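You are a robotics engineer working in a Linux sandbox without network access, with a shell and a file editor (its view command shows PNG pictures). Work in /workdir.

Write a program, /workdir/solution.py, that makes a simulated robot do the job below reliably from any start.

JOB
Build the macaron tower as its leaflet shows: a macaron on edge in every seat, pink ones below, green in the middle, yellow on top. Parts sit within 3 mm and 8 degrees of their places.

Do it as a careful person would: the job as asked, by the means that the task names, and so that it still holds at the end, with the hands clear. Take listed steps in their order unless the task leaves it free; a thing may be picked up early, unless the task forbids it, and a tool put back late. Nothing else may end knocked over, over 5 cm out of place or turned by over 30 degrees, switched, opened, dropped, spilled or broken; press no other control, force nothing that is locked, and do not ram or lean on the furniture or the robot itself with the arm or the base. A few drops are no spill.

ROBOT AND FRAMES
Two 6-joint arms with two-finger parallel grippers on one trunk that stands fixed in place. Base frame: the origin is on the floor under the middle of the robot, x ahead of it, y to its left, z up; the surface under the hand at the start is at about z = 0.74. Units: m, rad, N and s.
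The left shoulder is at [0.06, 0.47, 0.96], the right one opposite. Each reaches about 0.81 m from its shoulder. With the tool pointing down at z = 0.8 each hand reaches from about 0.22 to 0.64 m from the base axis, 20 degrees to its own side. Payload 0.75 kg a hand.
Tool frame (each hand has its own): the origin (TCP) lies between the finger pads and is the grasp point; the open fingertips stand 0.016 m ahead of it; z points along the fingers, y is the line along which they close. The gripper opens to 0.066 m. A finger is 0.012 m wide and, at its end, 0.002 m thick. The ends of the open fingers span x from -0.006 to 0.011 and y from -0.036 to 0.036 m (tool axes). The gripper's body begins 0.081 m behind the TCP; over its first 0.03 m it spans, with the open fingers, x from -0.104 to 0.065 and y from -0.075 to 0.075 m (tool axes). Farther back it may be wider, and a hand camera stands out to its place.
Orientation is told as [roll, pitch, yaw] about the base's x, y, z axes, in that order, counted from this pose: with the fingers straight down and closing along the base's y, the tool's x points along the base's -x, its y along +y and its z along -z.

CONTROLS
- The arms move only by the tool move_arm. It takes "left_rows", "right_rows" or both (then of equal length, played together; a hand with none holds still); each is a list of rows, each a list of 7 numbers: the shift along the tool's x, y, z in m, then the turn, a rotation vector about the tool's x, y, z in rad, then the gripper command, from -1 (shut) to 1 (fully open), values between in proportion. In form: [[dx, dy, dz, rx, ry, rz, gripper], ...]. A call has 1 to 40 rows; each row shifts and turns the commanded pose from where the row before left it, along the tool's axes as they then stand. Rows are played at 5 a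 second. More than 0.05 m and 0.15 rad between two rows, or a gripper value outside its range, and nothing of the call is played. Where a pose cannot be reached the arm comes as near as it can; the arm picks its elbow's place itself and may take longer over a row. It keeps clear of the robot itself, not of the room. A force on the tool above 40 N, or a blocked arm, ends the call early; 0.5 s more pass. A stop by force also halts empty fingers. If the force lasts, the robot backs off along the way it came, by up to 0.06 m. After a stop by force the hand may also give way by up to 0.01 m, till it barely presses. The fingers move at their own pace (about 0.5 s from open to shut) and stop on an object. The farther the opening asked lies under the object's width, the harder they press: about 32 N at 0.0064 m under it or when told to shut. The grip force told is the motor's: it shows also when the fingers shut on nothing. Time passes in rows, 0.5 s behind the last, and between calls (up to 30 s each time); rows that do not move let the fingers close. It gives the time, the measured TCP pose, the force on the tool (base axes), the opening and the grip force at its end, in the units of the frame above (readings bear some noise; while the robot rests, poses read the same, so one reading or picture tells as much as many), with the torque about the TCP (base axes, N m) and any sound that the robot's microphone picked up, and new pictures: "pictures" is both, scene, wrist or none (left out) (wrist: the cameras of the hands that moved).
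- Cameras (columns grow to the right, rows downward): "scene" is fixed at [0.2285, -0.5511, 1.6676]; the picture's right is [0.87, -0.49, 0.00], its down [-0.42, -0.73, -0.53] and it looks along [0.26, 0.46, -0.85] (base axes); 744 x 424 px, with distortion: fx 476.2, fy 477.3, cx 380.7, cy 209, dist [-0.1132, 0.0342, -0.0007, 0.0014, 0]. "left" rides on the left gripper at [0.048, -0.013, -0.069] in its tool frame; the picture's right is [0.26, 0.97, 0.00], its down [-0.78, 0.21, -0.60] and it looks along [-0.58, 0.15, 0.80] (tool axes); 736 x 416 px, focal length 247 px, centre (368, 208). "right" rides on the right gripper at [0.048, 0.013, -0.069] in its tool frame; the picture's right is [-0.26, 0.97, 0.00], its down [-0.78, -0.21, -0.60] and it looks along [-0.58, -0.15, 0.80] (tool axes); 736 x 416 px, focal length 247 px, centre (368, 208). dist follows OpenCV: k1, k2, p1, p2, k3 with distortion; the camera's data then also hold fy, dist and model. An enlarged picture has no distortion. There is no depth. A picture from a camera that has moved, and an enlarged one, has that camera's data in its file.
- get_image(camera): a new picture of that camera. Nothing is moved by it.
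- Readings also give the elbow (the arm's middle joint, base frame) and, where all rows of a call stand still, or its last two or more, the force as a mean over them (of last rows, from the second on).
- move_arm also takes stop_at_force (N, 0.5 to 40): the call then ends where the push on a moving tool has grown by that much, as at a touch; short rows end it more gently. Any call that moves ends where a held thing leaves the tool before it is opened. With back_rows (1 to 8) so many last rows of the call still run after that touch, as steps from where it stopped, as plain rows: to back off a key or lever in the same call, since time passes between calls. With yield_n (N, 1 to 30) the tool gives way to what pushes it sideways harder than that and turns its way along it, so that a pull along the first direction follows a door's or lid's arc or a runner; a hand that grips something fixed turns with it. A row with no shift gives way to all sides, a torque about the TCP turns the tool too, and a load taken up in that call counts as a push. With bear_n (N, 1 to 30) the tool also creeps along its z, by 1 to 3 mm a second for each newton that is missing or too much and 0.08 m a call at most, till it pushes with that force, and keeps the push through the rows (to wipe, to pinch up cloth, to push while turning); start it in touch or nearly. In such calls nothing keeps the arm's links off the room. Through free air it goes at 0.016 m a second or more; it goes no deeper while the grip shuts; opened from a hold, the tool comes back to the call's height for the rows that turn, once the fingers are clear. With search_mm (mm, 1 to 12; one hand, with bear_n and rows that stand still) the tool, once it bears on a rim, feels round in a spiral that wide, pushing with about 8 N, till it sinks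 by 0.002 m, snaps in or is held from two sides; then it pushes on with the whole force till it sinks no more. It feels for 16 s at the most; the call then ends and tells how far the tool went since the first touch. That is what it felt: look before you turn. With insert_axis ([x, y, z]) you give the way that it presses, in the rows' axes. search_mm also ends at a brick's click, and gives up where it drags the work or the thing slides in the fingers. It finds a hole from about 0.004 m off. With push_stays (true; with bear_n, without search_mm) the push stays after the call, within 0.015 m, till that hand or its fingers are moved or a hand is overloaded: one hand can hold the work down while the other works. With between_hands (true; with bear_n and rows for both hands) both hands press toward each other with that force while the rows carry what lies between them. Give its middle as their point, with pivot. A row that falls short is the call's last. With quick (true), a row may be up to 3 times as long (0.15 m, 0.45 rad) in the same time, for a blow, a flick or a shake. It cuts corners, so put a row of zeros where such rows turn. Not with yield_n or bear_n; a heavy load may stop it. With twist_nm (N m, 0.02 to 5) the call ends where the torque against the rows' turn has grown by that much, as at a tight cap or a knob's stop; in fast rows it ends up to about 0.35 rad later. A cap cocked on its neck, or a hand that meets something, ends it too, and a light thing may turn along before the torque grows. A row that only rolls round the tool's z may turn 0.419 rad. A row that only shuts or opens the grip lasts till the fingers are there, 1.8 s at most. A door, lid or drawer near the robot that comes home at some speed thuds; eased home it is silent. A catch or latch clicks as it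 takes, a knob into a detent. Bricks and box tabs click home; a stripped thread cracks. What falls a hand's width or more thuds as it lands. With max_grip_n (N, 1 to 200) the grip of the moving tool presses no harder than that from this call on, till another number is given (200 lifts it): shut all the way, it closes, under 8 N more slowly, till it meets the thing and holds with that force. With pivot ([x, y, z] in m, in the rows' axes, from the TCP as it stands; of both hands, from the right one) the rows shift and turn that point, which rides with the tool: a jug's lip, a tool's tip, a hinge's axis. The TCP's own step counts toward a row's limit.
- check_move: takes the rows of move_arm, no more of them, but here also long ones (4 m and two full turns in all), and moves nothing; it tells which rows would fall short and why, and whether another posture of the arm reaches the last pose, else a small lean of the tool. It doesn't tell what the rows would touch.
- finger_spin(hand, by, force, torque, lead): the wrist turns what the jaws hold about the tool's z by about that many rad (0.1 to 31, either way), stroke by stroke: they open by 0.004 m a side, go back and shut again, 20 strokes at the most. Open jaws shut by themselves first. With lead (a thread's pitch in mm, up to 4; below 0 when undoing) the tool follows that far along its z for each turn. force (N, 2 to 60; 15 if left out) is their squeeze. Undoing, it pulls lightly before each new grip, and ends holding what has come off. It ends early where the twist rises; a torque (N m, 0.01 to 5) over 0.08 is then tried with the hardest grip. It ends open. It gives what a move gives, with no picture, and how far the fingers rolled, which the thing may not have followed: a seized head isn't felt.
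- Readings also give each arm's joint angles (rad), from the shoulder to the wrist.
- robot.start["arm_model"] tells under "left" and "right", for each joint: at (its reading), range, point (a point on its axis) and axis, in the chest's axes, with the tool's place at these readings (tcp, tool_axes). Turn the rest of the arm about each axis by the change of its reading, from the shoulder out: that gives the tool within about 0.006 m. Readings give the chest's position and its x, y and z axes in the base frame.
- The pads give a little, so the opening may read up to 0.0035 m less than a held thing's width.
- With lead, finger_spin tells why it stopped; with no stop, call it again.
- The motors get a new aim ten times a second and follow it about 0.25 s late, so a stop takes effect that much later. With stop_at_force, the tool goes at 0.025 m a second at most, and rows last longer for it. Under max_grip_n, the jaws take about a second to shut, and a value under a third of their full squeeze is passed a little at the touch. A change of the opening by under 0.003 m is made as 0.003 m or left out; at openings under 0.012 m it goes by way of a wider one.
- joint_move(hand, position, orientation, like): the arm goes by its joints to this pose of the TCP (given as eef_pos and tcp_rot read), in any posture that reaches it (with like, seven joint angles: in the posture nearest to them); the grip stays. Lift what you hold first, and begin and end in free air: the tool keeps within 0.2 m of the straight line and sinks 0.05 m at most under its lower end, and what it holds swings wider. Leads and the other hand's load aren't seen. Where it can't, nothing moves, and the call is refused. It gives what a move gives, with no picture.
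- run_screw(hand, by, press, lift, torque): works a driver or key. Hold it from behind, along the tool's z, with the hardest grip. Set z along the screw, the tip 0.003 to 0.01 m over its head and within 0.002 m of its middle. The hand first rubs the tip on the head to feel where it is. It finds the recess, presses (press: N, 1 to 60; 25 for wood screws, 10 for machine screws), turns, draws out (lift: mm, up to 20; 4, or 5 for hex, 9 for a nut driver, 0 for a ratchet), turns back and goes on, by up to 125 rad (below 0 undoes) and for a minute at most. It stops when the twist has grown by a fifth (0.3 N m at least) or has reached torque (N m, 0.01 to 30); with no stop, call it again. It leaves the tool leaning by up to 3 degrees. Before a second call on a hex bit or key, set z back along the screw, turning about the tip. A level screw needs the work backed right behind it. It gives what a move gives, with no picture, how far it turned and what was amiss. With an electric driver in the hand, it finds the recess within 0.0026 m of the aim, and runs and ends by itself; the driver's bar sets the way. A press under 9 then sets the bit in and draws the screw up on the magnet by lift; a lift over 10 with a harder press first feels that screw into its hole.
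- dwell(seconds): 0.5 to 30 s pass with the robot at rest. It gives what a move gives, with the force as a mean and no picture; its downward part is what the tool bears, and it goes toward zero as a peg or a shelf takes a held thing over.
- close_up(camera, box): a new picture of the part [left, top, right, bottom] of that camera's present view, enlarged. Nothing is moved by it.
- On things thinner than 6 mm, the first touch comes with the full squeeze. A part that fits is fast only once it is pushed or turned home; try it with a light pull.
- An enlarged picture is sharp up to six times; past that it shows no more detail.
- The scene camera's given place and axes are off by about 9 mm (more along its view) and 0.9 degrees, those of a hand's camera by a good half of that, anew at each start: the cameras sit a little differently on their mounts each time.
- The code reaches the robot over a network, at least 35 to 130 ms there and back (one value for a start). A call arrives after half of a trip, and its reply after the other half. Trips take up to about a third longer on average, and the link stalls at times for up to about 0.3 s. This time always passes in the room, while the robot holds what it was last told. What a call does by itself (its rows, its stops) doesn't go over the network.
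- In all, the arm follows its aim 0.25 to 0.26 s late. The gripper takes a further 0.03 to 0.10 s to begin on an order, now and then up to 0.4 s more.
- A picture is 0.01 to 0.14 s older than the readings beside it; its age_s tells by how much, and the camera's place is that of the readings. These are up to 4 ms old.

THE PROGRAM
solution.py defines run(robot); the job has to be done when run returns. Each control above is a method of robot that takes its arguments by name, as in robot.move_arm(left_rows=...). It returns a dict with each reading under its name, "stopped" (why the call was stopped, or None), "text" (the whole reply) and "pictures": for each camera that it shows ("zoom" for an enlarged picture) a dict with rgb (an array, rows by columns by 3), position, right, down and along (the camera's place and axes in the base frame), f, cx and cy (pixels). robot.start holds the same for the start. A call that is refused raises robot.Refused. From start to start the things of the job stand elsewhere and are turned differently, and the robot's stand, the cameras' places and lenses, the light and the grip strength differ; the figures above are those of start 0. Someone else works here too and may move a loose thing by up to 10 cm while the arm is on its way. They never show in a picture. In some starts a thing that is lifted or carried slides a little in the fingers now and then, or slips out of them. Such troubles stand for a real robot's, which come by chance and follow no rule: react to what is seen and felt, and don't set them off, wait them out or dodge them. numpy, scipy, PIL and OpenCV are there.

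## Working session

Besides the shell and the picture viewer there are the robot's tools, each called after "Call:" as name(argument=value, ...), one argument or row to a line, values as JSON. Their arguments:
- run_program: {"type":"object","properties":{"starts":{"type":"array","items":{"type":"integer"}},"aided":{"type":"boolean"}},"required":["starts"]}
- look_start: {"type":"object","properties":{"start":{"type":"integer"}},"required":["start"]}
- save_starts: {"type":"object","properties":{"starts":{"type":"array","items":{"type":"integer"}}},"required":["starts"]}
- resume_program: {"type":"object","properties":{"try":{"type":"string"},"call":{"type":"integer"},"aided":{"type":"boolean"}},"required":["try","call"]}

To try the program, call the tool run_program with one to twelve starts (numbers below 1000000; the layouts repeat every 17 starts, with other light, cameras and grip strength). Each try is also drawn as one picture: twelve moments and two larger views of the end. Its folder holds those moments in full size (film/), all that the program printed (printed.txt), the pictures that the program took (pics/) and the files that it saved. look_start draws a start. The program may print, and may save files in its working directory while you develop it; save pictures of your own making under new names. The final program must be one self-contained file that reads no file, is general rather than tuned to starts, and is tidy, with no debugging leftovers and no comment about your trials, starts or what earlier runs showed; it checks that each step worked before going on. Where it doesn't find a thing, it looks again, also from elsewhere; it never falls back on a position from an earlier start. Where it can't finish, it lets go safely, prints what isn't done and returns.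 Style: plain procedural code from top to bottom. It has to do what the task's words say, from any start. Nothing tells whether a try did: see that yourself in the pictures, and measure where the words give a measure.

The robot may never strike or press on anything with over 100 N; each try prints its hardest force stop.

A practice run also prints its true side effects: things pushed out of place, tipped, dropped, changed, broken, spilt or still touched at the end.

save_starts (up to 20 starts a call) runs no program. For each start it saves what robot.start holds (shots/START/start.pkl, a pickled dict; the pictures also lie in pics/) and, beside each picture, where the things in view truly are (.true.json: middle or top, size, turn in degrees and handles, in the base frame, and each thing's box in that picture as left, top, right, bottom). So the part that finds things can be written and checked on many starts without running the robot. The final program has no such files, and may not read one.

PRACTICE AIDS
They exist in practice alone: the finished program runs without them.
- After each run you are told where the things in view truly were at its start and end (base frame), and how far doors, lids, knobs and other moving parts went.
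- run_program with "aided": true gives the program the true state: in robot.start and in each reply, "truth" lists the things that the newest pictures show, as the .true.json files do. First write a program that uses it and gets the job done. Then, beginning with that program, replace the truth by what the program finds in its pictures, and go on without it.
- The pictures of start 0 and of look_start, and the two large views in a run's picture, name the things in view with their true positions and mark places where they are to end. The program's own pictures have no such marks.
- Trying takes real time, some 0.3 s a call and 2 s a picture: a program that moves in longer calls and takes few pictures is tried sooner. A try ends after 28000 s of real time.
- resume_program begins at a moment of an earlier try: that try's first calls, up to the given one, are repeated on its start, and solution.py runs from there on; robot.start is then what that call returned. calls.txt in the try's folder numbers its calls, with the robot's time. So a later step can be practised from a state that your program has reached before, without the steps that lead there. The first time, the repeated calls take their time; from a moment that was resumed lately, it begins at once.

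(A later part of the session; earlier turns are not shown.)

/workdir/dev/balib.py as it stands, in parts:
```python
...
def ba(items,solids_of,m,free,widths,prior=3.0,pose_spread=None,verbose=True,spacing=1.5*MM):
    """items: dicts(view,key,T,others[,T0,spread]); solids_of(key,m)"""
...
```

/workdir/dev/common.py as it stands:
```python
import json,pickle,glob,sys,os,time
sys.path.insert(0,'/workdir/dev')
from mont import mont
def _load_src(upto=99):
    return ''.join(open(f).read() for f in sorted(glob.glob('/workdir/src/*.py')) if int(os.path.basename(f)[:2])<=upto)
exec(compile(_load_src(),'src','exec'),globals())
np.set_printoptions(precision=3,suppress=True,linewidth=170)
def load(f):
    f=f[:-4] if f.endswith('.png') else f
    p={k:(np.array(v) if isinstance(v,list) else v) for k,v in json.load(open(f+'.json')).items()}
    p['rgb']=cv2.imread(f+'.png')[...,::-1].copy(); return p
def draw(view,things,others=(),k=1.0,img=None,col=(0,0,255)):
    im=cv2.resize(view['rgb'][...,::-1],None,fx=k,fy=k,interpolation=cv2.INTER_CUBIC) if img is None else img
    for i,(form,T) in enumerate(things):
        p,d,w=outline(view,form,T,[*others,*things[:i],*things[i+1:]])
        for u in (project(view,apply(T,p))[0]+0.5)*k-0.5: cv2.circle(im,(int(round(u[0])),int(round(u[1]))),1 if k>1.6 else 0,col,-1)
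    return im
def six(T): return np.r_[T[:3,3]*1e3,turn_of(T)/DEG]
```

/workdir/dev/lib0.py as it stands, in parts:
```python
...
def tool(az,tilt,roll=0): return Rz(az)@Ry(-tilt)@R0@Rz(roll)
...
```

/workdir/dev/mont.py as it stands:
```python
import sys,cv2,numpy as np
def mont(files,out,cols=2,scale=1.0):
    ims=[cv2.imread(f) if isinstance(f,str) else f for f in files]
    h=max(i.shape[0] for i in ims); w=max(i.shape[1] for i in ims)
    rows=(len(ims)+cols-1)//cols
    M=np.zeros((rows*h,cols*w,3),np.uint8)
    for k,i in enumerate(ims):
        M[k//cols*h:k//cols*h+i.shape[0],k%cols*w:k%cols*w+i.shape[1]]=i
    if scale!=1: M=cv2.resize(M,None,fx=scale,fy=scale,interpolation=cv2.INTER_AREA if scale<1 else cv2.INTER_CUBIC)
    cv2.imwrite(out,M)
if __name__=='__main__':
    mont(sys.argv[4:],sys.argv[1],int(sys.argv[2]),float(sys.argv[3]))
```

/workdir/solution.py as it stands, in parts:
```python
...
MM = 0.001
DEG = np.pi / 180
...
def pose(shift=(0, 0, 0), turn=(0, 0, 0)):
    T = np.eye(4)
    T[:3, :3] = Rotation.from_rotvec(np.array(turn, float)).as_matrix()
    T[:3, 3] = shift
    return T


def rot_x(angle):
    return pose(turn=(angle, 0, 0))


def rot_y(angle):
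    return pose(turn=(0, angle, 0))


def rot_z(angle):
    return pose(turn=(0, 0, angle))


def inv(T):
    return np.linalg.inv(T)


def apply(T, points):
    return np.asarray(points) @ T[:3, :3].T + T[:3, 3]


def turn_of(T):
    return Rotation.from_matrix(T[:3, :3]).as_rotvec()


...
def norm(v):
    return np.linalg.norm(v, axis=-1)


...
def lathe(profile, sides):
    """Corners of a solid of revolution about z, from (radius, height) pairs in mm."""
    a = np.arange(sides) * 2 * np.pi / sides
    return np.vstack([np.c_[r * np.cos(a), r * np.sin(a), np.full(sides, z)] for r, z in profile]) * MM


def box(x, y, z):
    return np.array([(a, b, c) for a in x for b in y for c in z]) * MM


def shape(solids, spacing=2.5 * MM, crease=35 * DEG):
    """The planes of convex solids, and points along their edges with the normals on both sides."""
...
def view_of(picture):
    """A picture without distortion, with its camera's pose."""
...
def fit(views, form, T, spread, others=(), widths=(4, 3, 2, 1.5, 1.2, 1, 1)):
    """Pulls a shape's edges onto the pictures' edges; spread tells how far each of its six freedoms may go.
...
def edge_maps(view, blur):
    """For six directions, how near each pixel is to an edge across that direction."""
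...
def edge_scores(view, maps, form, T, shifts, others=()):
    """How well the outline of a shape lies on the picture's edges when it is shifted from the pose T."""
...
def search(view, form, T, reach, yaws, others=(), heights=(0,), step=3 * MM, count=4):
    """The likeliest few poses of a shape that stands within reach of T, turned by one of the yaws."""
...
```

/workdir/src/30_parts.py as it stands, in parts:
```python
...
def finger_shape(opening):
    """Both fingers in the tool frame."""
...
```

```bash
cd /workdir && head -c 7000 runs/012_start4/printed.txt
```

```text
clock: 1.6
left_eef_pos: [0.2747, 0.0917, 1.0728]
left_tcp_rot: [0.019, 0.013, -0.004]
left_force: [0.8, -0.9, 1.1]
left_ft_torque: [0.04, -0.04, 0.02]
left_opening: 0.066
left_gripper_force: 0.1
left_joint angles: [1.054, 0.288, 0.0, 1.143, 0.002, 1.733, 1.049]
left_elbow: [0.13, 0.3461, 1.231]
right_eef_pos: [0.4192, -0.2497, 0.9839]
right_tcp_rot: [0.007, -0.009, 0.0]
right_force: [-0.3, 0.2, 1.9]
right_ft_torque: [-0.07, 0.01, -0.1]
right_opening: 0.066
right_gripper_force: 0.0
right_joint angles: [0.55, 0.223, 0.0, 1.534, 0.002, 1.374, 0.55]
right_elbow: [0.1659, -0.4049, 1.2389]
right joints allow a turn about the tool's z of: [2.443, -3.491]
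chest position: [0.0001, 0.0001, 0.96]
chest axes: [[1.0, 0.0, 0.0], [0.0, 1.0, 0.0], [0.0, 0.0, 1.0]]
15 2.4 e   -2.1   -4.1   -0.2 | rot   -0.0    5.0    3.0 | lag   -6.6  -10.2   16.0    2.7   -1.6  -10.1 | q-joints    0.2   -0.9    1.4   -0.3   -0.7    1.6
.5 3.1 e   -1.9   -3.3   -0.7 | rot   -0.0    3.0    3.0 | lag   -4.8   -9.0   15.9    1.6   -4.4   -8.1 | q-joints    0.3   -2.1    5.1   -1.4   -1.8    2.0
.5 3.9 e   -2.0   -3.0   -0.3 | rot    2.0    3.0    3.0 | lag   -4.8   -9.8   15.7    3.4   -4.5   -8.6 | q-joints    0.6   -2.2    3.5    0.4   -2.3   -0.1
.5 4.6 e   -1.8   -3.3    0.1 | rot    1.0    2.0    4.0 | lag   -5.0  -10.2   15.1    1.9   -3.7   -9.4 | q-joints    0.8   -3.0    4.6   -1.1   -1.8   -0.6
.5 5.4 e   -0.9   -2.7   -0.3 | rot    1.0    4.0    4.0 | lag   -5.4   -5.2    8.9    3.0   -0.8  -10.0 | q-joints    0.7   -1.3    1.0    0.0    0.7   -0.9
.5 6.2 e   -1.3   -2.8    0.2 | rot    1.0    2.0    4.0 | lag   -4.6   -8.0   11.5    1.9   -2.3   -9.1 | q-joints   -0.1   -2.4    3.2   -1.1   -1.1    0.4
.5 6.9 e   -0.2   -2.1    0.6 | rot    1.0    2.0    4.0 | lag   -4.6   -4.0    4.0    1.9    1.2   -9.0 | q-joints    0.2   -1.7    2.4   -1.1    0.1   -0.2
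.5 7.7 e    0.1   -2.1   -0.1 | rot    1.0    4.0    4.0 | lag   -5.4   -1.5    2.6    3.0    1.8  -10.1 | q-joints   -0.2   -1.5    1.6    0.0   -0.6   -0.9
.5 8.4 e   -0.4   -2.5    0.4 | rot    1.0    4.0    4.0 | lag   -5.6   -4.0    4.7    3.0    2.2  -10.2 | q-joints   -0.0   -1.3    3.3    0.0   -0.5   -0.7
.5 9.2 e    0.2   -2.4    0.9 | rot    1.0    2.0    4.0 | lag   -5.6   -3.6    2.4    1.9    2.3  -10.0 | q-joints    0.3   -1.3    1.6   -1.1   -0.6   -0.1
.5 10.1 e   -0.3   -2.6    0.6 | rot    1.0    4.0    4.0 | lag   -5.9   -4.0    4.1    3.0    2.8  -10.5 | q-joints    0.4   -1.0    0.9    0.0   -0.4   -0.3
.5 10.8 e   -0.4   -3.0    0.2 | rot   -0.0    5.0    4.0 | lag   -6.4   -3.8    5.2    2.7    2.9  -10.9 | q-joints    0.2   -2.1    1.6   -0.3    0.4   -0.3
.5 11.6 e   -0.5   -3.2    0.6 | rot   -0.0    4.0    4.0 | lag   -6.4   -5.3    6.1    2.2    2.6  -10.8 | q-joints    0.6   -1.9    2.1   -0.8   -0.2    0.1
.5 12.3 e   -0.6   -3.3    0.8 | rot    2.0    4.0    4.0 | lag   -7.2   -6.6    7.5    3.9    1.5  -12.0 | q-joints   -1.9   -2.6    4.0    0.9   -1.5   -0.7
.5 13.1 e   -0.6   -3.4    1.0 | rot    2.0    4.0    4.0 | lag   -7.4   -7.0    7.3    3.9    2.0  -12.2 | q-joints   -1.7   -2.2    3.4    0.9   -1.3   -0.6
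.5 13.8 e   -0.8   -3.5    0.5 | rot    2.0    4.0    2.0 | lag   -7.3   -7.4    9.7    3.9    0.1  -10.1 | q-joints   -1.3   -2.9    5.3    0.9   -3.5    1.8
.5 14.6 e   -0.8   -3.8   -0.0 | rot    2.0    4.0    4.0 | lag   -7.9   -7.5   11.6    3.9   -1.8  -12.7 | q-joints   -1.5   -2.4    4.8    0.9   -3.5   -0.4
.5 15.4 e   -0.7   -3.7    0.3 | rot    2.0    4.0    4.0 | lag   -7.8   -7.3   10.3    3.9   -0.6  -12.6 | q-joints   -1.1   -3.4    4.0    0.9   -2.6   -2.0
.5 16.1 e   -0.6   -3.5    0.3 | rot    2.0    4.0    4.0 | lag   -7.5   -6.7    9.3    3.9   -0.3  -12.3 | q-joints   -0.5   -3.1    2.5    0.9   -2.5   -1.3
.5 16.9 e   -1.1   -3.7    0.6 | rot    2.0    4.0    2.0 | lag   -7.3   -8.7   11.5    3.9   -0.4  -10.1 | q-joints    0.0   -2.4    4.1    0.9   -2.8    1.2
.5 17.6 e   -1.1   -4.0    0.8 | rot    2.0    4.0    2.0 | lag   -7.8   -9.4   11.9    3.9   -0.1  -10.7 | q-joints   -1.2   -2.4    4.0    0.9   -2.7    1.0
0  18.4 e   -1.0   -3.9    0.8 | rot    2.0    4.0    2.0 | lag   -7.8   -8.9   11.2    3.9    0.1  -10.6 | q-joints   -1.1   -1.9    3.3    0.9   -0.5    1.1
0  19.2 e   -0.2   -3.3    0.3 | rot    2.0    4.0    2.0 | lag   -7.6   -5.2    7.1    3.9    0.5  -10.4 | q-joints   -0.9   -1.2    2.2    0.9   -0.1    1.3
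0  19.9 e   -0.1   -3.2    0.4 | rot    2.0    4.0    2.0 | lag   -7.5   -4.8    6.1    3.9    1.0  -10.3 | q-joints   -0.8   -0.8    1.3    0.9    0.4    1.3
0  20.7 e   -0.1   -3.1    0.4 | rot    2.0    4.0    4.0 | lag   -7.3   -4.6    5.8    3.9    1.1  -12.1 | q-joints   -0.6   -0.6    3.0    0.9    0.6   -0.5
0  21.4 e    0.0   -3.0    0.5 | rot    2.0    4.0    4.0 | lag   -7.2   -4.2    4.9    3.9    1.7  -12.1 | q-joints   -0.6   -0.2    2.0    0.9    1.1   -2.4
0  22.2 e    0.0   -2.9    0.5 | rot    2.0    2.0    4.0 | lag   -6.6   -5.2    6.4    2.8   -0.5  -11.2 | q-joints    0.1   -1.2    3.5   -0.2   -1.1   -1.5
3  23.0 e   -0.6   -3.7    0.3 | rot   -0.0    5.0    2.0 | lag   -7.3   -5.8    8.1    2.7    1.9   -9.8 | q-joints    1.4   -1.5    2.0   -0.3    0.3    1.8
3  23.7 e   -0.7   -3.3    0.1 | rot   -0.0    5.0    2.0 | lag   -6.3   -5.3    8.0    2.7    1.5   -8.9 | q-joints    0.3   -1.5    3.1   -0.3   -0.9    1.7
3  24.5 e   -0.7   -4.0    0.5 | rot   -0.0    5.0    2.0 | lag   -7.5   -6.9    9.4    2.7    1.8  -10.1 | q-joints    0.0   -2.6    2.3   -0.3   -1.0    0.4
3  25.2 e   -0.1   -3.4    0.7 | rot    2.0    3.0    2.0 | lag   -7.3   -6.2    7.6    3.4    0.1  -10.1 | q-joints    0.1   -3.1    4.0    0.4   -2.8    0.4
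3  26.0 e   -0.5   -2.8    0.9 | rot    2.0    3.0    2.0 | lag   -5.8   -6.5    7.5    3.4    0.5   -8.5 | q-joints   -0.4   -3.6    5.8    0.4   -2.2    0.8
3  26.8 e    0.1   -3.4    0.6 | rot    2.0    3.0    2.0 | lag   -7.4   -5.7    7.3    3.4   -0.1  -10.2 | q-joints   -0.3   -3.8    4.2    0.4   -2.3    1.0
3  27.5 e   -0.3   -3.1    0.4 | rot    2.0    3.0    2.0 | lag   -6.4   -6.2    8.9    3.4   -1.3   -9.1 | q-joints   -0.4   -2.3    4.8    0.4   -4.5   -0.2
3  28.3 e   -0.1   -2.2    0.4 | rot    2.0    3.0    2.0 | lag   -5.0   -3.9    5.2    3.4    0.2   -7.7 | q-joints    0.7   -1.7    1.7    0.4   -1.9    2.0
3  29.0 e   -0.0   -2.8    0.3 | rot    2.0    3.0    2.0 | lag   -6.1   -4.8    7.0    3.4   -0.8   -8.8 | q-joints   -0.6   -3.2    3.5    0.4   -1.3    0.6
3  29.8 e   -0.1   -3.2    1.2 | rot    2.0    3.0    2.0 | lag   -6.6   -6.7    7.2    3.4    0.9   -9.3 | q-joints   -0.4   -1.5    2.2    0.4   -0.7    1.9
3  30.6 e    0.6   -3.0    0.8 | rot    2.0    3.0    2.0 | lag   -7.0   -3.9    3.9    3.4    1.4   -9.7 | q-joints    0.9   -1.9    2.8    0.4   -1.9    1.2
3  31.3 e   -0.0   -3.4    1.7 | rot    2.0    3.0    2.0 | lag   -6.9   -7.4    6.9    3.4    1.9   -9.6 | q-joints    0.6   -2.4    3.2    0.4   -1.8    0.9
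3s 33.1 e   -0.1   -2.8    0.2 | rot    2.0    5.
```

```bash
cd /workdir/dev && python3 -c "
import cv2,numpy as np
a=cv2.imread('/workdir/runs/005_start3/pics/043_zoom.png'); b=cv2.imread('/workdir/runs/003_start3/pics/009_zoom.png')
a=cv2.resize(a[0:320,170:590],None,fx=2.2,fy=2.2,interpolation=cv2.INTER_CUBIC); b=cv2.resize(b[20:400,170:600],None,fx=704/380,fy=704/380,interpolation=cv2.INTER_CUBIC)
g=lambda x:(255*(x/255.)**0.6).astype(np.uint8)
cv2.imwrite('/tmp/m.png',np.hstack([g(a),g(b)[:704]]))"
```

```text
(no output)
```

View /tmp/m.png

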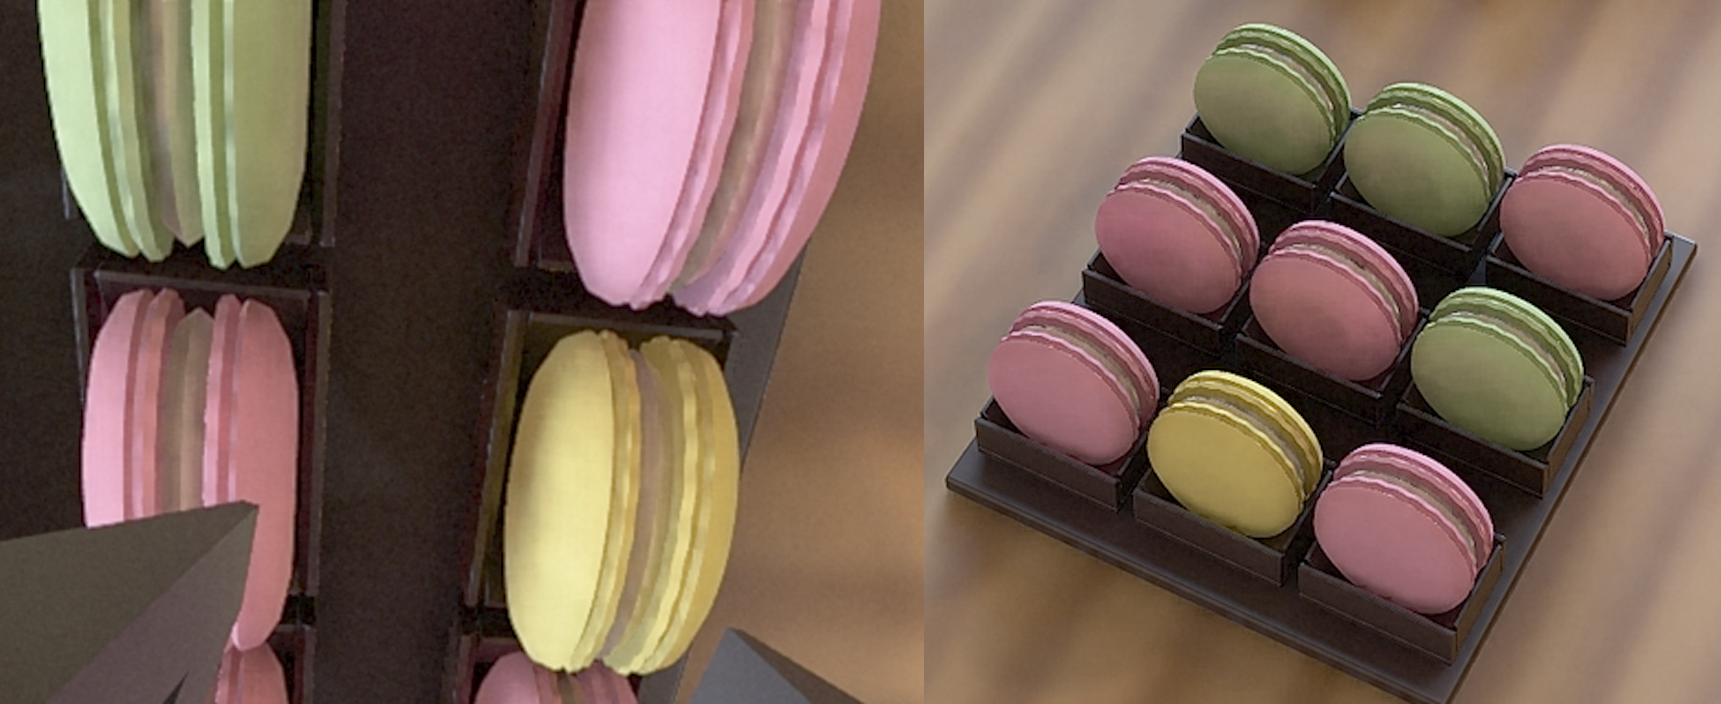

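```bash
cd /workdir
cat > src/40_arm.py <<'EOF'


# ---------------------------------------------------------------- the arms

FINGERS_DOWN = rot_y(np.pi)
LOWER_LIMITS = np.array([-3.05, -1.81, 0.2, -3.05, -1.83, -3.05])
UPPER_LIMITS = np.array([3.05, 1.22, 3.1, 3.05, 2.19, 3.05])
FULL_OPENING = 0.066


def tool_pose(hand, q):
    """Forward kinematics; both arms are counted with the right arm's signs."""
    return (pose(hand['shoulder']) @ rot_z(q[0]) @ rot_y(q[1]) @ pose((0.06, 0, 0.3)) @ rot_y(q[2])
            @ pose((0, 0, 0.3)) @ rot_z(q[3]) @ rot_y(q[4]) @ rot_z(q[5]) @ pose((0, 0, 0.1997)))


def joints_for(hand, T, like=None):
    """Inverse kinematics with the elbow up and the wrist as near to like as can be.

    Beyond the arm's length the elbow angle comes out under its limit."""
    wrist = T[:3, 3] - 0.1997 * T[:3, 2] - hand['shoulder']
    upper, kink = np.hypot(0.06, 0.3), np.arctan2(0.06, 0.3)
    bend = np.arccos(np.clip((wrist @ wrist - upper ** 2 - 0.09) / (0.6 * upper), -1, 1))
    waist = np.arctan2(wrist[1], wrist[0])
    lift = np.arctan2(norm(wrist[:2]), wrist[2]) - np.arctan2(0.3 * np.sin(bend), upper + 0.3 * np.cos(bend)) - kink
    M = (rot_z(waist) @ rot_y(lift + bend + kink))[:3, :3].T @ T[:3, :3]
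    postures = [np.array([waist, lift, bend + kink, np.arctan2(s * M[1, 2], s * M[0, 2]),
                          s * np.arccos(np.clip(M[2, 2], -1, 1)), np.arctan2(s * M[2, 1], -s * M[2, 0])]) for s in (1, -1)]
    return min(postures, key=lambda q: abs(q[3] - (0 if like is None else like[3])))


def note_readings(hand, reply):
    side = hand['side']
    T = np.eye(4)
    T[:3, :3] = Rotation.from_euler('xyz', reply[side + '_tcp_rot']).as_matrix()
    T[:3, 3] = reply[side + '_eef_pos']
    like = np.delete(reply[side + '_joint angles'], 2) * np.where([1, 0, 0, 1, 0, 1], -hand['sign'], 1)
    hand.update(read=T @ FINGERS_DOWN, opening=reply[side + '_opening'], reply=reply)
    hand['q'] = joints_for(hand, hand['read'], like)


def new_hand(robot, side):
    start = robot.start
    hand = {'robot': robot, 'side': side, 'sign': 1 if side == 'left' else -1, 'grip': 1.0, 'bias': np.eye(4),
            'shoulder': np.array(start['chest position']) + start['arm_model'][side]['point'][1],
            'lag': np.array([[0, 9, -5, 0, 2, 0], [5, 13, 8, 3, 3, 5]]).T * 0.001,
            'doubt': np.array([np.diag([0.006, 0.003]) ** 2] * 6)}
    note_readings(hand, start)
    hand.update(command=hand['read'], given=inv(hand['read']) @ view_of(start['pictures'][side])['pose'])
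    return hand


def play(hand, poses, **options):
    """Plays the commanded poses as rows; tells whether all were played."""
    for first in range(0, len(poses), 40):
        rows = []
        for T in poses[first:first + 40]:
            step = inv(hand['command']) @ T
            rows.append([*step[:3, 3].tolist(), *turn_of(step).tolist(), hand['grip']])
            hand['command'] = T
        reply = hand['robot'].move_arm(**{hand['side'] + '_rows': rows}, **options)
        note_readings(hand, reply)
        if reply['stopped'] or 'out of reach' in reply['text']:
            hand['command'] = hand['read']
            return False
    return True


def rows_between(hand, q_from, q_to, speed):
    """Commanded poses along a straight line in joint space, at a speed of the TCP in m/s."""
    line = [tool_pose(hand, q_from + (q_to - q_from) * t) for t in np.linspace(0, 1, 9)]
    steps = [inv(a) @ b for a, b in zip(line, line[1:])]
    count = int(8 * max(max(norm(s[:3, 3]) * 5 / speed, norm(turn_of(s)) / min(0.14, 2 * speed)) for s in steps)) + 1
    return [tool_pose(hand, q_from + (q_to - q_from) * k / count) for k in range(1, count + 1)]


def follow(hand, path, speed, learn=True, **options):
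    """Takes the joints' readings along a path.

    A joint rests off its command by its sag, and by its friction against the way it came. Both are taken up
    beforehand, and a Kalman filter learns them from where the joint ends."""
    q, command, poses = hand['q'], joints_for(hand, hand['command'], hand['q']), []
    travelled = norm(path[-1][:3] - q[:3]) + 0.3 * np.abs(path[-1] - q)
    for goal in path:
        way = np.c_[np.ones(6), -np.clip((goal - q) / 0.002, -1, 1)]
        lag = (hand['lag'] * way).sum(1)
        poses += rows_between(hand, command, q - lag, 0.2) + rows_between(hand, q - lag, goal - lag, speed)
        q, command = goal, goal - lag
    played = play(hand, poses, **options)
    if played and learn:
        hand['doubt'][:, 0, 0] += (0.015 * travelled) ** 2 + 0.0005 ** 2
        hand['doubt'][:, 1, 1] += (0.001 * travelled) ** 2
        spread = np.einsum('jab,jb->ja', hand['doubt'], way)
        gain = spread / ((spread * way).sum(1) + 0.002 ** 2)[:, None]
        hand['lag'] += gain * (hand['q'] - q)[:, None]
        hand['doubt'] -= gain[:, :, None] * spread[:, None, :]
    return played


def tool_now(hand):
    """Where the tool truly is, as far as the last look tells."""
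    return hand['read'] @ hand['bias']


def joints_to(hand, T, like=None):
    return joints_for(hand, T @ inv(hand['bias']), hand['q'] if like is None else like)


def glide(hand, T, speed=0.04, **options):
    """A short move straight to a pose."""
    return follow(hand, [joints_to(hand, T)], speed, **options)


def line_up(hand, T, onward, tolerance=1 * MM):
    """Comes to a pose so that every joint's friction is already set for the move onward from there."""
    goal = joints_to(hand, T)
    before = goal - np.where(joints_to(hand, onward) > goal, 0.005, -0.005)
    for _ in range(4):
        if not follow(hand, [before, goal], 0.05):
            return False
        if norm((tool_now(hand) - T)[:3, 3]) < tolerance:
            break
    return True


def set_grip(hand, opening, force=200):
    hand['grip'] = float(np.clip(2 * opening / FULL_OPENING - 1, -1, 1))
    return play(hand, [hand['command']] * 3, max_grip_n=force)
EOF
cat >> src/30_parts.py <<'EOF'


def macaron_solids():
    """Two shells; the macaron's axis is y."""
    profile = [(7, 11.3), (13, 10.4), (17, 9), (19.2, 7.5), (20.2, 6), (20.4, 3.2), (18.5, 2)]
    return [apply(rot_x(side * 90 * DEG), lathe(profile, 32)) for side in (-1, 1)]


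MACARON = shape(macaron_solids(), 1.5 * MM)
SLOTS = [pose((x * 46 * MM, y * 52 * MM, 27.5 * MM)) for x in (-1, 0, 1) for y in (-1, 0, 1)]
RACK_SOLIDS = [box((-71, 71), (-78, 78), (0, 4))]
FULL_RACK = shape(RACK_SOLIDS + [apply(T, solid) for T in SLOTS for solid in macaron_solids()])
EOF
cat > dev/e9.py <<'EOF'

import pickle
def calibrate(h,picture):
    v={**view_of(picture),'pose':h['given']}; F=finger_shape(h['opening'])
    line=np.arange(-14,14.1,1)*MM; sh=np.array([(x,y,z) for x in line for y in line for z in line])
    T=pose(sh[edge_scores(v,edge_maps(v,3),F,np.eye(4),sh).argmax()])
    T,sc,_=fit([v],F,T,[0.005]*3+[0.006]*3,widths=(6,5,4,3,2,1.5,1,1)); h['mount']=inv(T)@h['given']; print('cal',six(T),sc)
def six(T): return np.r_[T[:3,3]*1e3,turn_of(T)/DEG].round(1)
def run(robot):
    np.set_printoptions(suppress=True,linewidth=150)
    H={s:new_hand(robot,s) for s in ('left','right')}; LOG=[]
    for s,h in H.items(): calibrate(h,robot.start['pictures'][s])
    def snap(h,tag,box=None):
        r=robot.close_up(camera=h['side'],box=box) if box else robot.get_image(camera=h['side'])
        p=r['pictures']['zoom' if box else h['side']]
        LOG.append(dict(tag=tag,side=h['side'],pic=p,truth=r['truth'],opening=h['opening'],given=h['given'],mount=h['mount'],bias=h['bias']))
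        pickle.dump(LOG,open('log.pkl','wb'))
        v=view_of(p); read=v['pose']@inv(h['given']); v['tool']=read@h['bias']; v['pose']=v['tool']@h['mount']; v['truth']=r['truth']
        return v
    def look(h,form,W,tag):
        v=snap(h,tag); oth=[(finger_shape(h['opening']),v['tool'])]
        c=search(v,form,W,0.018,np.arange(-4,5,4)*DEG,oth,heights=(-0.008,0,0.008),count=2)
        T,sc,sd=max([fit([v],form,C,[0.02]*3+[0.1]*3,oth,widths=(6,5,4,3,2,1.5,1)) for C in c],key=lambda r:r[1])
        d=inv(v['tool'])@W@inv(T)@v['tool']; h['bias']=h['bias']@d; print(tag,'%.2f'%sc,six(d),'bias',six(h['bias']))
    follow(H['left'],[joints_to(H['left'],pose((0.3,0.35,1.0))@FINGERS_DOWN)],0.22)
    h=H['right']
    W=pose((0.4375,-0.265,0.74))@rot_z(10*DEG)
    set_grip(h,0.04)
    for k,(yaw,tilt,z) in enumerate([(0,0,0.86),(90,0,0.85),(45,0.3,0.84),(-60,-0.2,0.85),(0,0,0.83)]):
        T=W@pose((0,0,z-0.74))@rot_z(yaw*DEG)@rot_y(tilt)@FINGERS_DOWN
        follow(h,[joints_to(h,T)],0.2); look(h,FULL_RACK,W,'rack%d'%k); snap(h,'zoom%d'%k,[180,0,556,212])
    M=W@SLOTS[5]
    G=M@FINGERS_DOWN@pose((-0.004,0,-0.0175))
    up=lambda d:G@pose((0,0,-d*MM))
    glide(h,up(45),0.1); look(h,FULL_RACK,W,'hover')
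    line_up(h,up(22),G); print('lined',six(inv(up(22))@tool_now(h))); look(h,FULL_RACK,W,'check'); print('seen',six(inv(up(22))@tool_now(h)))
    line_up(h,up(20),G); print('lined',six(inv(up(20))@tool_now(h)))
    for d in (10,0): glide(h,up(d)); print('down',six(inv(up(d))@tool_now(h)))
    look(h,FULL_RACK,W,'grasp'); print('seen',six(inv(G)@tool_now(h)))
    set_grip(h,0,3.5); print(h['opening'],h['reply']['right_gripper_force'],h['reply']['clock'])
    play(h,[h['command']]*3); print(h['opening'],h['reply']['right_gripper_force'])
    snap(h,'closed',[220,40,516,207])
    for d in (10,22): glide(h,up(d)); print('lift',six(inv(up(d))@tool_now(h)),h['opening'])
    glide(h,up(80),0.1); v=snap(h,'held'); snap(h,'held',[220,40,516,207]); print([t for t in v['truth'] if t['centre'][2]>0.79], six(tool_now(h)))
    follow(h,[joints_to(h,pose((0.35,-0.05,0.92))@rot_z(2.0)@FINGERS_DOWN)],0.2); v=snap(h,'held'); snap(h,'held',[220,40,516,207]); print(h['opening'],[t for t in v['truth'] if t['centre'][2]>0.79])
    follow(h,[joints_to(h,up(80))],0.2); glide(h,up(45),0.1); line_up(h,up(20),G)
    for d in (10,2): glide(h,up(d)); print('down',six(inv(up(d))@tool_now(h)))
    set_grip(h,0.03); glide(h,up(25)); glide(h,up(60),0.1); look(h,FULL_RACK,W,'after')
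    print(h['lag'].T*1e3)
EOF
cat src/*.py dev/e9.py > solution.py
```

```text
(no output)
```

Call:
run_program(
  starts=[4],
  aided=true,
)

```text
start 4: the program ran to its end; ended at 61 s after 49 calls; force stops 0; side effects: none; picture: runs/013_start4/film.png
truly, at the start (base frame, m): tower base middle [0.535, 0.028, 0.78], turned 102.0 degrees; middle tier middle [0.739, 0.259, 0.774], turned 90.0 degrees; top tier middle [0.616, -0.228, 0.779], turned -131.0 degrees; macaron middle [0.384, 0.33, 0.768], turned 169.0 degrees; macaron middle [0.364, 0.228, 0.768], turned 169.0 degrees; macaron middle [0.419, 0.271, 0.768], turned 169.0 degrees; macaron middle [0.474, 0.313, 0.768], turned 169.0 degrees; macaron middle [0.464, 0.262, 0.768], turned 169.0 degrees; macaron middle [0.392, -0.273, 0.768], turned -170.0 degrees; macaron middle [0.428, -0.214, 0.768], turned -170.0 degrees; macaron middle [0.446, -0.316, 0.768], turned -170.0 degrees; macaron middle [0.491, -0.309, 0.768], turned -170.0 degrees; macaron middle [0.374, 0.279, 0.768], turned 169.0 degrees; macaron middle [0.41, 0.22, 0.768], turned 169.0 degrees; macaron middle [0.455, 0.211, 0.768], turned 169.0 degrees; macaron middle [0.383, -0.222, 0.768], turned -170.0 degrees
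truly, at the end (base frame, m): tower base middle [0.535, 0.028, 0.78], turned 102.0 degrees; middle tier middle [0.739, 0.259, 0.774], turned 90.0 degrees; top tier middle [0.616, -0.228, 0.779], turned -131.0 degrees; macaron middle [0.384, 0.33, 0.768], turned 169.0 degrees; macaron middle [0.364, 0.228, 0.768], turned 169.0 degrees; macaron middle [0.419, 0.271, 0.768], turned 169.0 degrees; macaron middle [0.474, 0.313, 0.768], turned 169.0 degrees; macaron middle [0.464, 0.262, 0.768], turned 169.0 degrees; macaron middle [0.392, -0.273, 0.768], turned 101.0 degrees; macaron middle [0.428, -0.214, 0.768], turned -171.0 degrees; macaron middle [0.446, -0.316, 0.768], turned 101.0 degrees; macaron middle [0.491, -0.309, 0.768], turned 101.0 degrees; macaron middle [0.374, 0.279, 0.768], turned 169.0 degrees; macaron middle [0.41, 0.22, 0.768], turned 169.0 degrees; macaron middle [0.455, 0.211, 0.768], turned 169.0 degrees; macaron middle [0.383, -0.222, 0.768], turned 102.0 degrees
cal [ 1.  -3.6  7.2  0.   0.3 -0.2] 0.7177254543590273
cal [ 0.2 -0.8 -0.1 -0.2 -0.4  0.3] 0.7856273767394663
rack0 0.67 [-0.6  2.6 -1.4  0.4 -2.2 -3.6] bias [-0.6  2.6 -1.4  0.4 -2.2 -3.6]
rack1 0.61 [ 0.3 -2.   1.4  1.7  2.  -0.1] bias [-0.5  0.5 -0.   2.1 -0.2 -3.7]
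rack2 0.59 [-2.   1.5 -0.6  0.2 -0.1  0.5] bias [-2.4  2.2 -0.6  2.3 -0.3 -3.2]
rack3 0.65 [ 5.5  6.9 -1.1 -1.6 -1.4 -0.9] bias [ 3.5  8.8 -1.4  0.7 -1.7 -4.1]
rack4 0.61 [-4.  -6.9  0.  -0.5  0.   0.1] bias [-1.   2.2 -1.6  0.3 -1.7 -4. ]
hover 0.63 [-0.  -1.1 -0.7 -1.6  0.4  0.1] bias [-1.1  1.1 -2.3 -1.3 -1.2 -4. ]
lined [-0.4  0.5  0.3  0.1  0.1 -0.3]
check 0.61 [-0.2  0.7 -0.2 -0.4  0.5  0. ] bias [-1.3  1.8 -2.6 -1.7 -0.7 -3.9]
seen [-0.7  1.2  0.1 -0.2  0.7 -0.3]
lined [-0.5 -0.1  0.6 -0.1  0.   0. ]
down [-0.2 -0.7 -1.   0.   0.1  0.3]
down [ 0.1 -0.8 -0.6  0.   0.  -0.1]
grasp 0.58 [ 1.   0.6 -0.  -0.2 -0.3 -0.1] bias [-0.3  2.3 -2.6 -1.9 -0.9 -4. ]
seen [ 1.1 -0.2 -0.6 -0.2 -0.3 -0.1]
0.0228 3.7 34.7
0.0228 4.0
lift [ 0.6 -0.4  1.7  0.3  0.1 -0.2] 0.0228
lift [ 0.2 -0.4  1.5  0.2 -0.1 -0.2] 0.0228
[{'name': 'macaron', 'centre': [0.43, -0.213, 0.85], 'size': [0.041, 0.041, 0.023], 'yaw': -140.0, 'tilt': 90, 'foot_top_z': [0.829, 0.87]}] [ 431.8 -212.9  865.5  -15.9  179.3    0.3]
0.0228 [{'name': 'macaron', 'centre': [0.354, -0.047, 0.904], 'size': [0.041, 0.041, 0.023], 'yaw': -28.0, 'tilt': 87, 'foot_top_z': [0.882, 0.926]}]
down [ 0.3  0.6 -0.3 -0.2 -0.1 -0. ]
down [-1.6  1.6 -1.4 -0.4 -0.5 -0. ]
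after 0.68 [-1.3 -1.9 -0.   0.2 -0.3  0.2] bias [-1.8  0.5 -2.6 -1.7 -1.3 -3.8]
[[ 1.5146683   4.99454883 -0.83922665  4.25875294 -0.89208883 -0.19935029]
 [ 6.25026643 11.76363257  8.2599156   3.72712175  2.40210655  7.20732165]]
```

```bash
cd /workdir && ls runs/013_start4/pics/*.png | tr '\n' ' '; cd dev; python3 - <<'EOF'
from common import *
L=pickle.load(open('/workdir/runs/013_start4/log.pkl','rb'))
print([l['tag'] for l in L])
ims=[L[i]['pic']['rgb'][...,::-1] for i in (10,12,13,14,15,16,17,18)]
cv2.imwrite('/tmp/m.png',np.vstack([np.hstack([cv2.resize(x,(736,416)) for x in ims[i:i+2]]) for i in range(0,8,2)]))
EOF
```

```text
runs/013_start4/pics/000_left.png runs/013_start4/pics/000_right.png runs/013_start4/pics/000_scene.png runs/013_start4/pics/005_right.png runs/013_start4/pics/006_zoom.png runs/013_start4/pics/009_right.png runs/013_start4/pics/010_zoom.png runs/013_start4/pics/012_right.png runs/013_start4/pics/013_zoom.png runs/013_start4/pics/016_right.png runs/013_start4/pics/017_zoom.png runs/013_start4/pics/019_right.png runs/013_start4/pics/020_zoom.png runs/013_start4/pics/023_right.png runs/013_start4/pics/025_right.png runs/013_start4/pics/031_right.png runs/013_start4/pics/035_zoom.png runs/013_start4/pics/040_right.png runs/013_start4/pics/041_zoom.png runs/013_start4/pics/043_right.png runs/013_start4/pics/044_zoom.png runs/013_start4/pics/059_right.png ['rack0', 'zoom0', 'rack1', 'zoom1', 'rack2', 'zoom2', 'rack3', 'zoom3', 'rack4', 'zoom4', 'hover', 'check', 'grasp', 'closed', 'held', 'held', 'held', 'held', 'after']
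```

View /tmp/m.png

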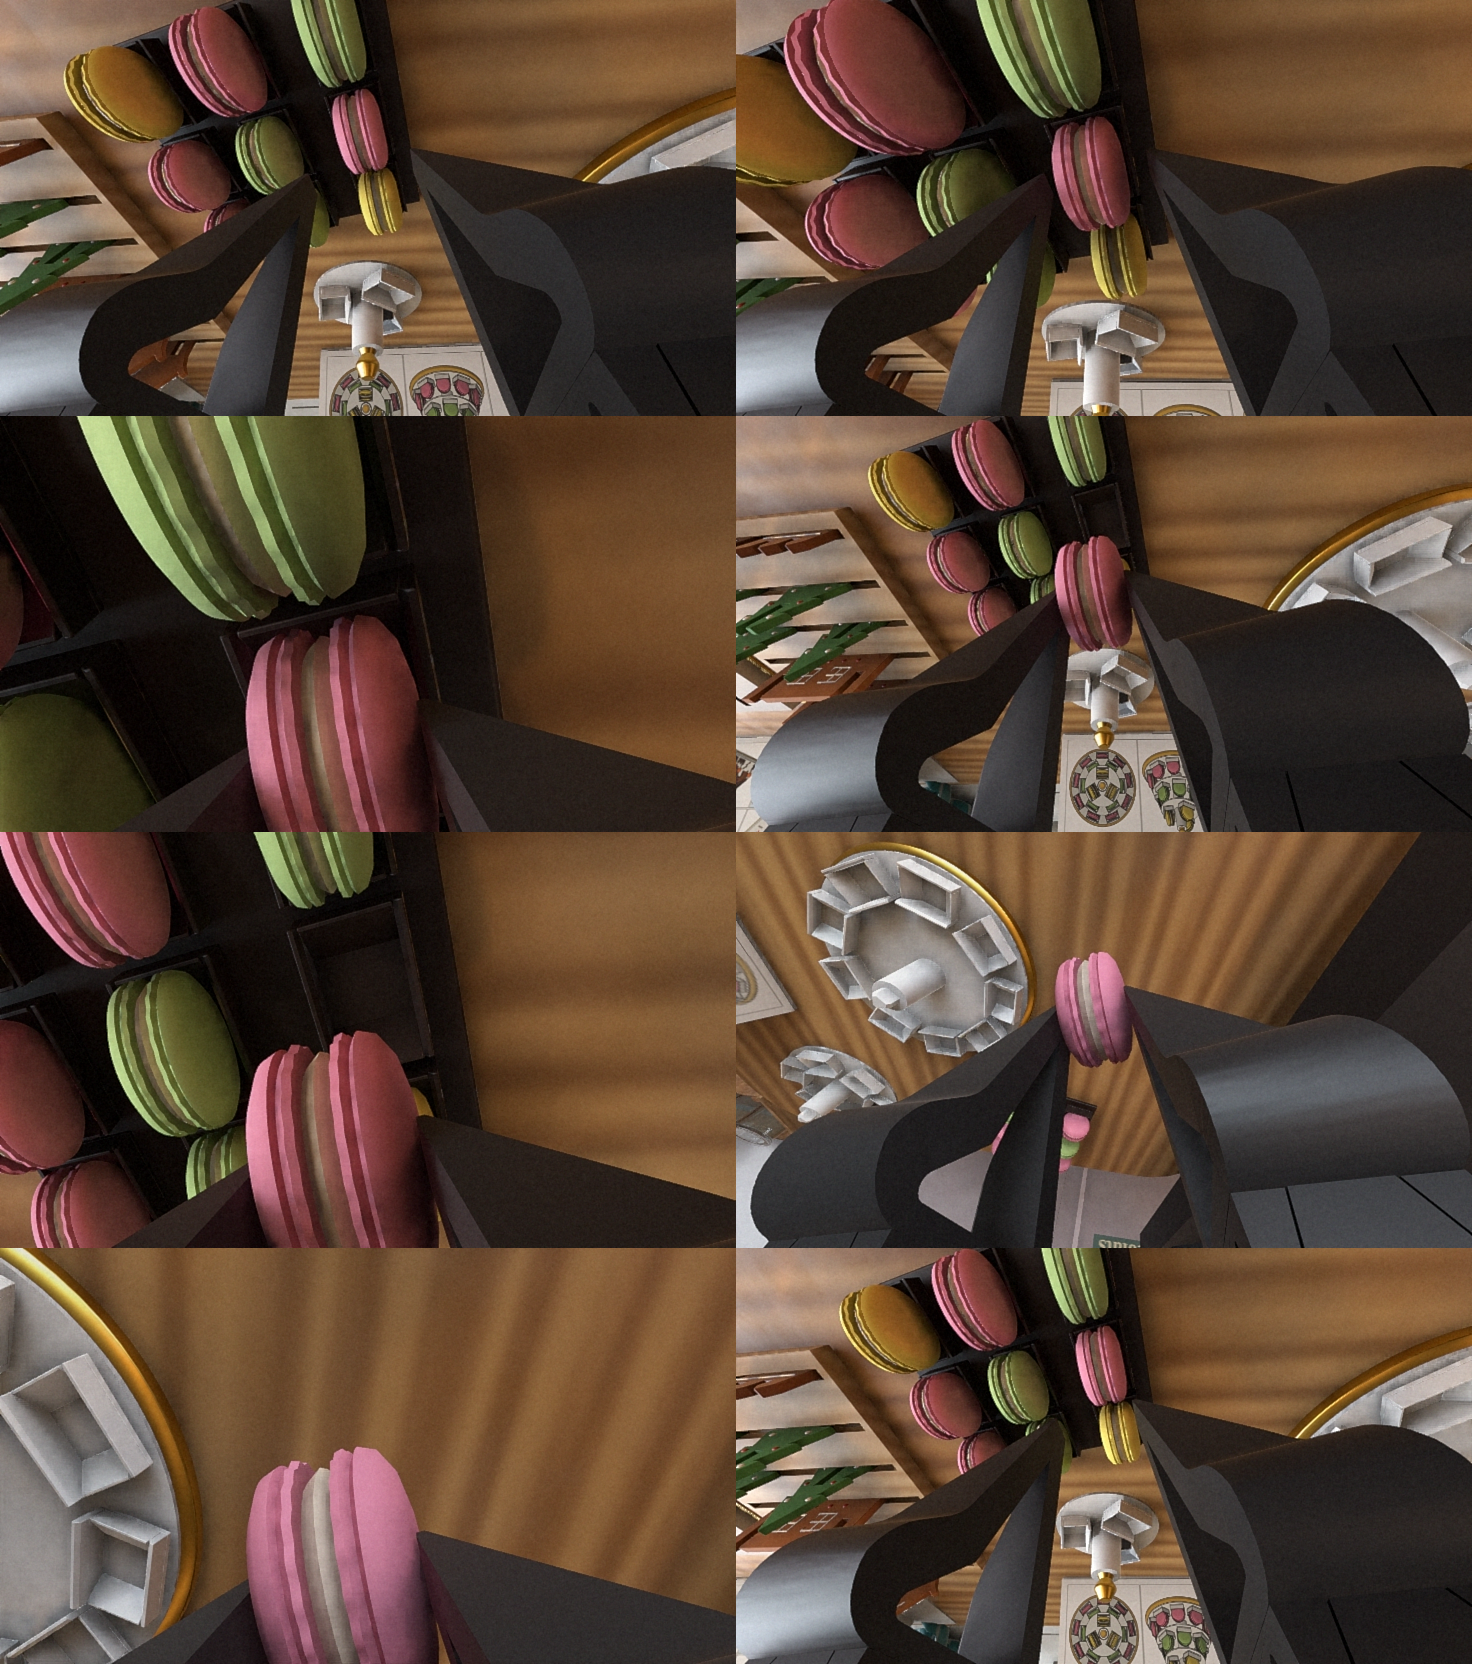

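```bash
cd /workdir/dev && cat > ba5.py <<'EOF'
from balib import *
L=pickle.load(open('/workdir/runs/013_start4/log.pkl','rb'))
M0=dict(z0=11.3,z1=10.4,z2=9,r3=19.2,r4=20.2,z4=6,r5=20.4,z5=3.2,r6=18.5,z6=2,px=46,py=52,hx=71,hy=78,hz=4,zc=27.5,lx=22.3,ly=14.5,lz=17)
def mac(m):
    pr=[(7,m['z0']),(13,m['z1']),(17,m['z2']),(m['r3'],7.5),(m['r4'],m['z4']),(m['r5'],m['z5']),(m['r6'],m['z6'])]
    return [apply(rot_x(s*np.pi/2),lathe(pr,32)) for s in (-1,1)]
def tray(K,m):
    out=[box((-m['hx'],m['hx']),(-m['hy'],m['hy']),(0,m['hz']))]
    for i in (-1,0,1):
        for j in (-1,0,1):
            o=np.array([i*m['px'],j*m['py'],0])*MM
            out+=[s+o+[0,0,m['zc']*MM] for s in mac(m)]
            out.append(box((-m['lx'],m['lx']),(-m['ly'],m['ly']),(m['hz'],m['lz']))+o)
    return out
W=pose((0.4375,-0.265,0.74))@rot_z(10*DEG)
F=shape(tray(0,M0)); items=[]
for i,l in enumerate(L[:13]):
    v=view_of(l['pic']); tool=v['pose']@inv(l['given'])@l['bias']; v['pose']=tool@l['mount']; oth=[(finger_shape(l['opening']),tool)]
    if l['tag'].startswith('zoom'): c=[W]
    else: c=search(v,F,W,0.015,np.arange(-4,5,4)*DEG,oth,heights=(-0.008,0,0.008),count=2)
    r=max([fit([v],F,C,[0.02]*3+[0.1]*3,oth,widths=(6,5,4,3,2,1.5)) for C in c],key=lambda r:r[1]); print(l['tag'],six(inv(W)@r[0]),r[1])
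    items.append(dict(view=v,key=0,T=r[0],others=oth))
m=ba(items,tray,M0,'z0 z1 z2 r3 r4 z4 r5 z5 r6 z6 hx hy hz lx ly lz'.split(),(3,3,2,2,1.5,1.5,1,1),prior=1.0)
F=shape(tray(0,m),1*MM)
cv2.imwrite('/tmp/m.png',np.vstack([draw({**items[i]['view'],'rgb':(255*(items[i]['view']['rgb']/255.)**0.6).astype(np.uint8)},[(F,items[i]['T'])],items[i]['others'],k=2) for i in (3,9)]))
EOF
time python3 ba5.py
```

```text
rack0 [-5.138 -2.061 -1.467  0.394  2.292 -3.822] 0.6792496065365804
zoom0 [-0.329 -0.11   0.257 -0.318  0.213 -0.007] 0.5556318690211178
rack1 [-3.881  4.683  1.219  2.746  1.248 -0.102] 0.6587431192475796
zoom1 [ 0.438  0.34   0.475  0.43  -0.626 -0.192] 0.5153197744488937
rack2 [-0.695 -2.472  0.078 -0.121  0.322  0.49 ] 0.6587132098912198
zoom2 [ 0.264 -0.411 -0.464 -0.219  0.197  0.076] 0.5561586449848683
rack3 [-7.42  -8.209 -0.638 -0.492  1.991 -0.794] 0.6065211124237162
zoom3 [ 0.125 -0.525 -0.027 -0.51   0.166  0.033] 0.4992098576009087
rack4 [-3.118  5.849  0.576 -0.816  0.387  0.348] 0.607205436130762
zoom4 [-0.002 -0.4    0.272 -0.57  -0.365 -0.042] 0.4815886629431595
hover [ 0.101 -2.012  1.779  0.098 -0.408  0.172] 0.630682174398475
check [-0.285 -1.267  1.219  0.777  0.438  0.366] 0.6429093893326224
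grasp [ 0.519 -0.823  0.442 -0.359  0.453 -0.177] 0.6252793136725522
3 0.744 | 3 0.759 | 2 0.7 | 2 0.705 | 1.5 0.647 | 1.5 0.651 | 1 0.553 | 1 0.558 | 
{'z0': 11.3, 'z1': 11.46, 'z2': 9.68, 'r3': 20.1, 'r4': 20.71, 'z4': 6.0, 'r5': 20.84, 'z5': 3.19, 'r6': 16.86, 'z6': 1.72, 'px': 46.0, 'py': 52.0, 'hx': 70.33, 'hy': 78.39, 'hz': 4.25, 'zc': 27.5, 'lx': 21.38, 'ly': 14.25, 'lz': 17.1}
real	0m10.411s
user	0m13.868s
sys	0m0.360s
```

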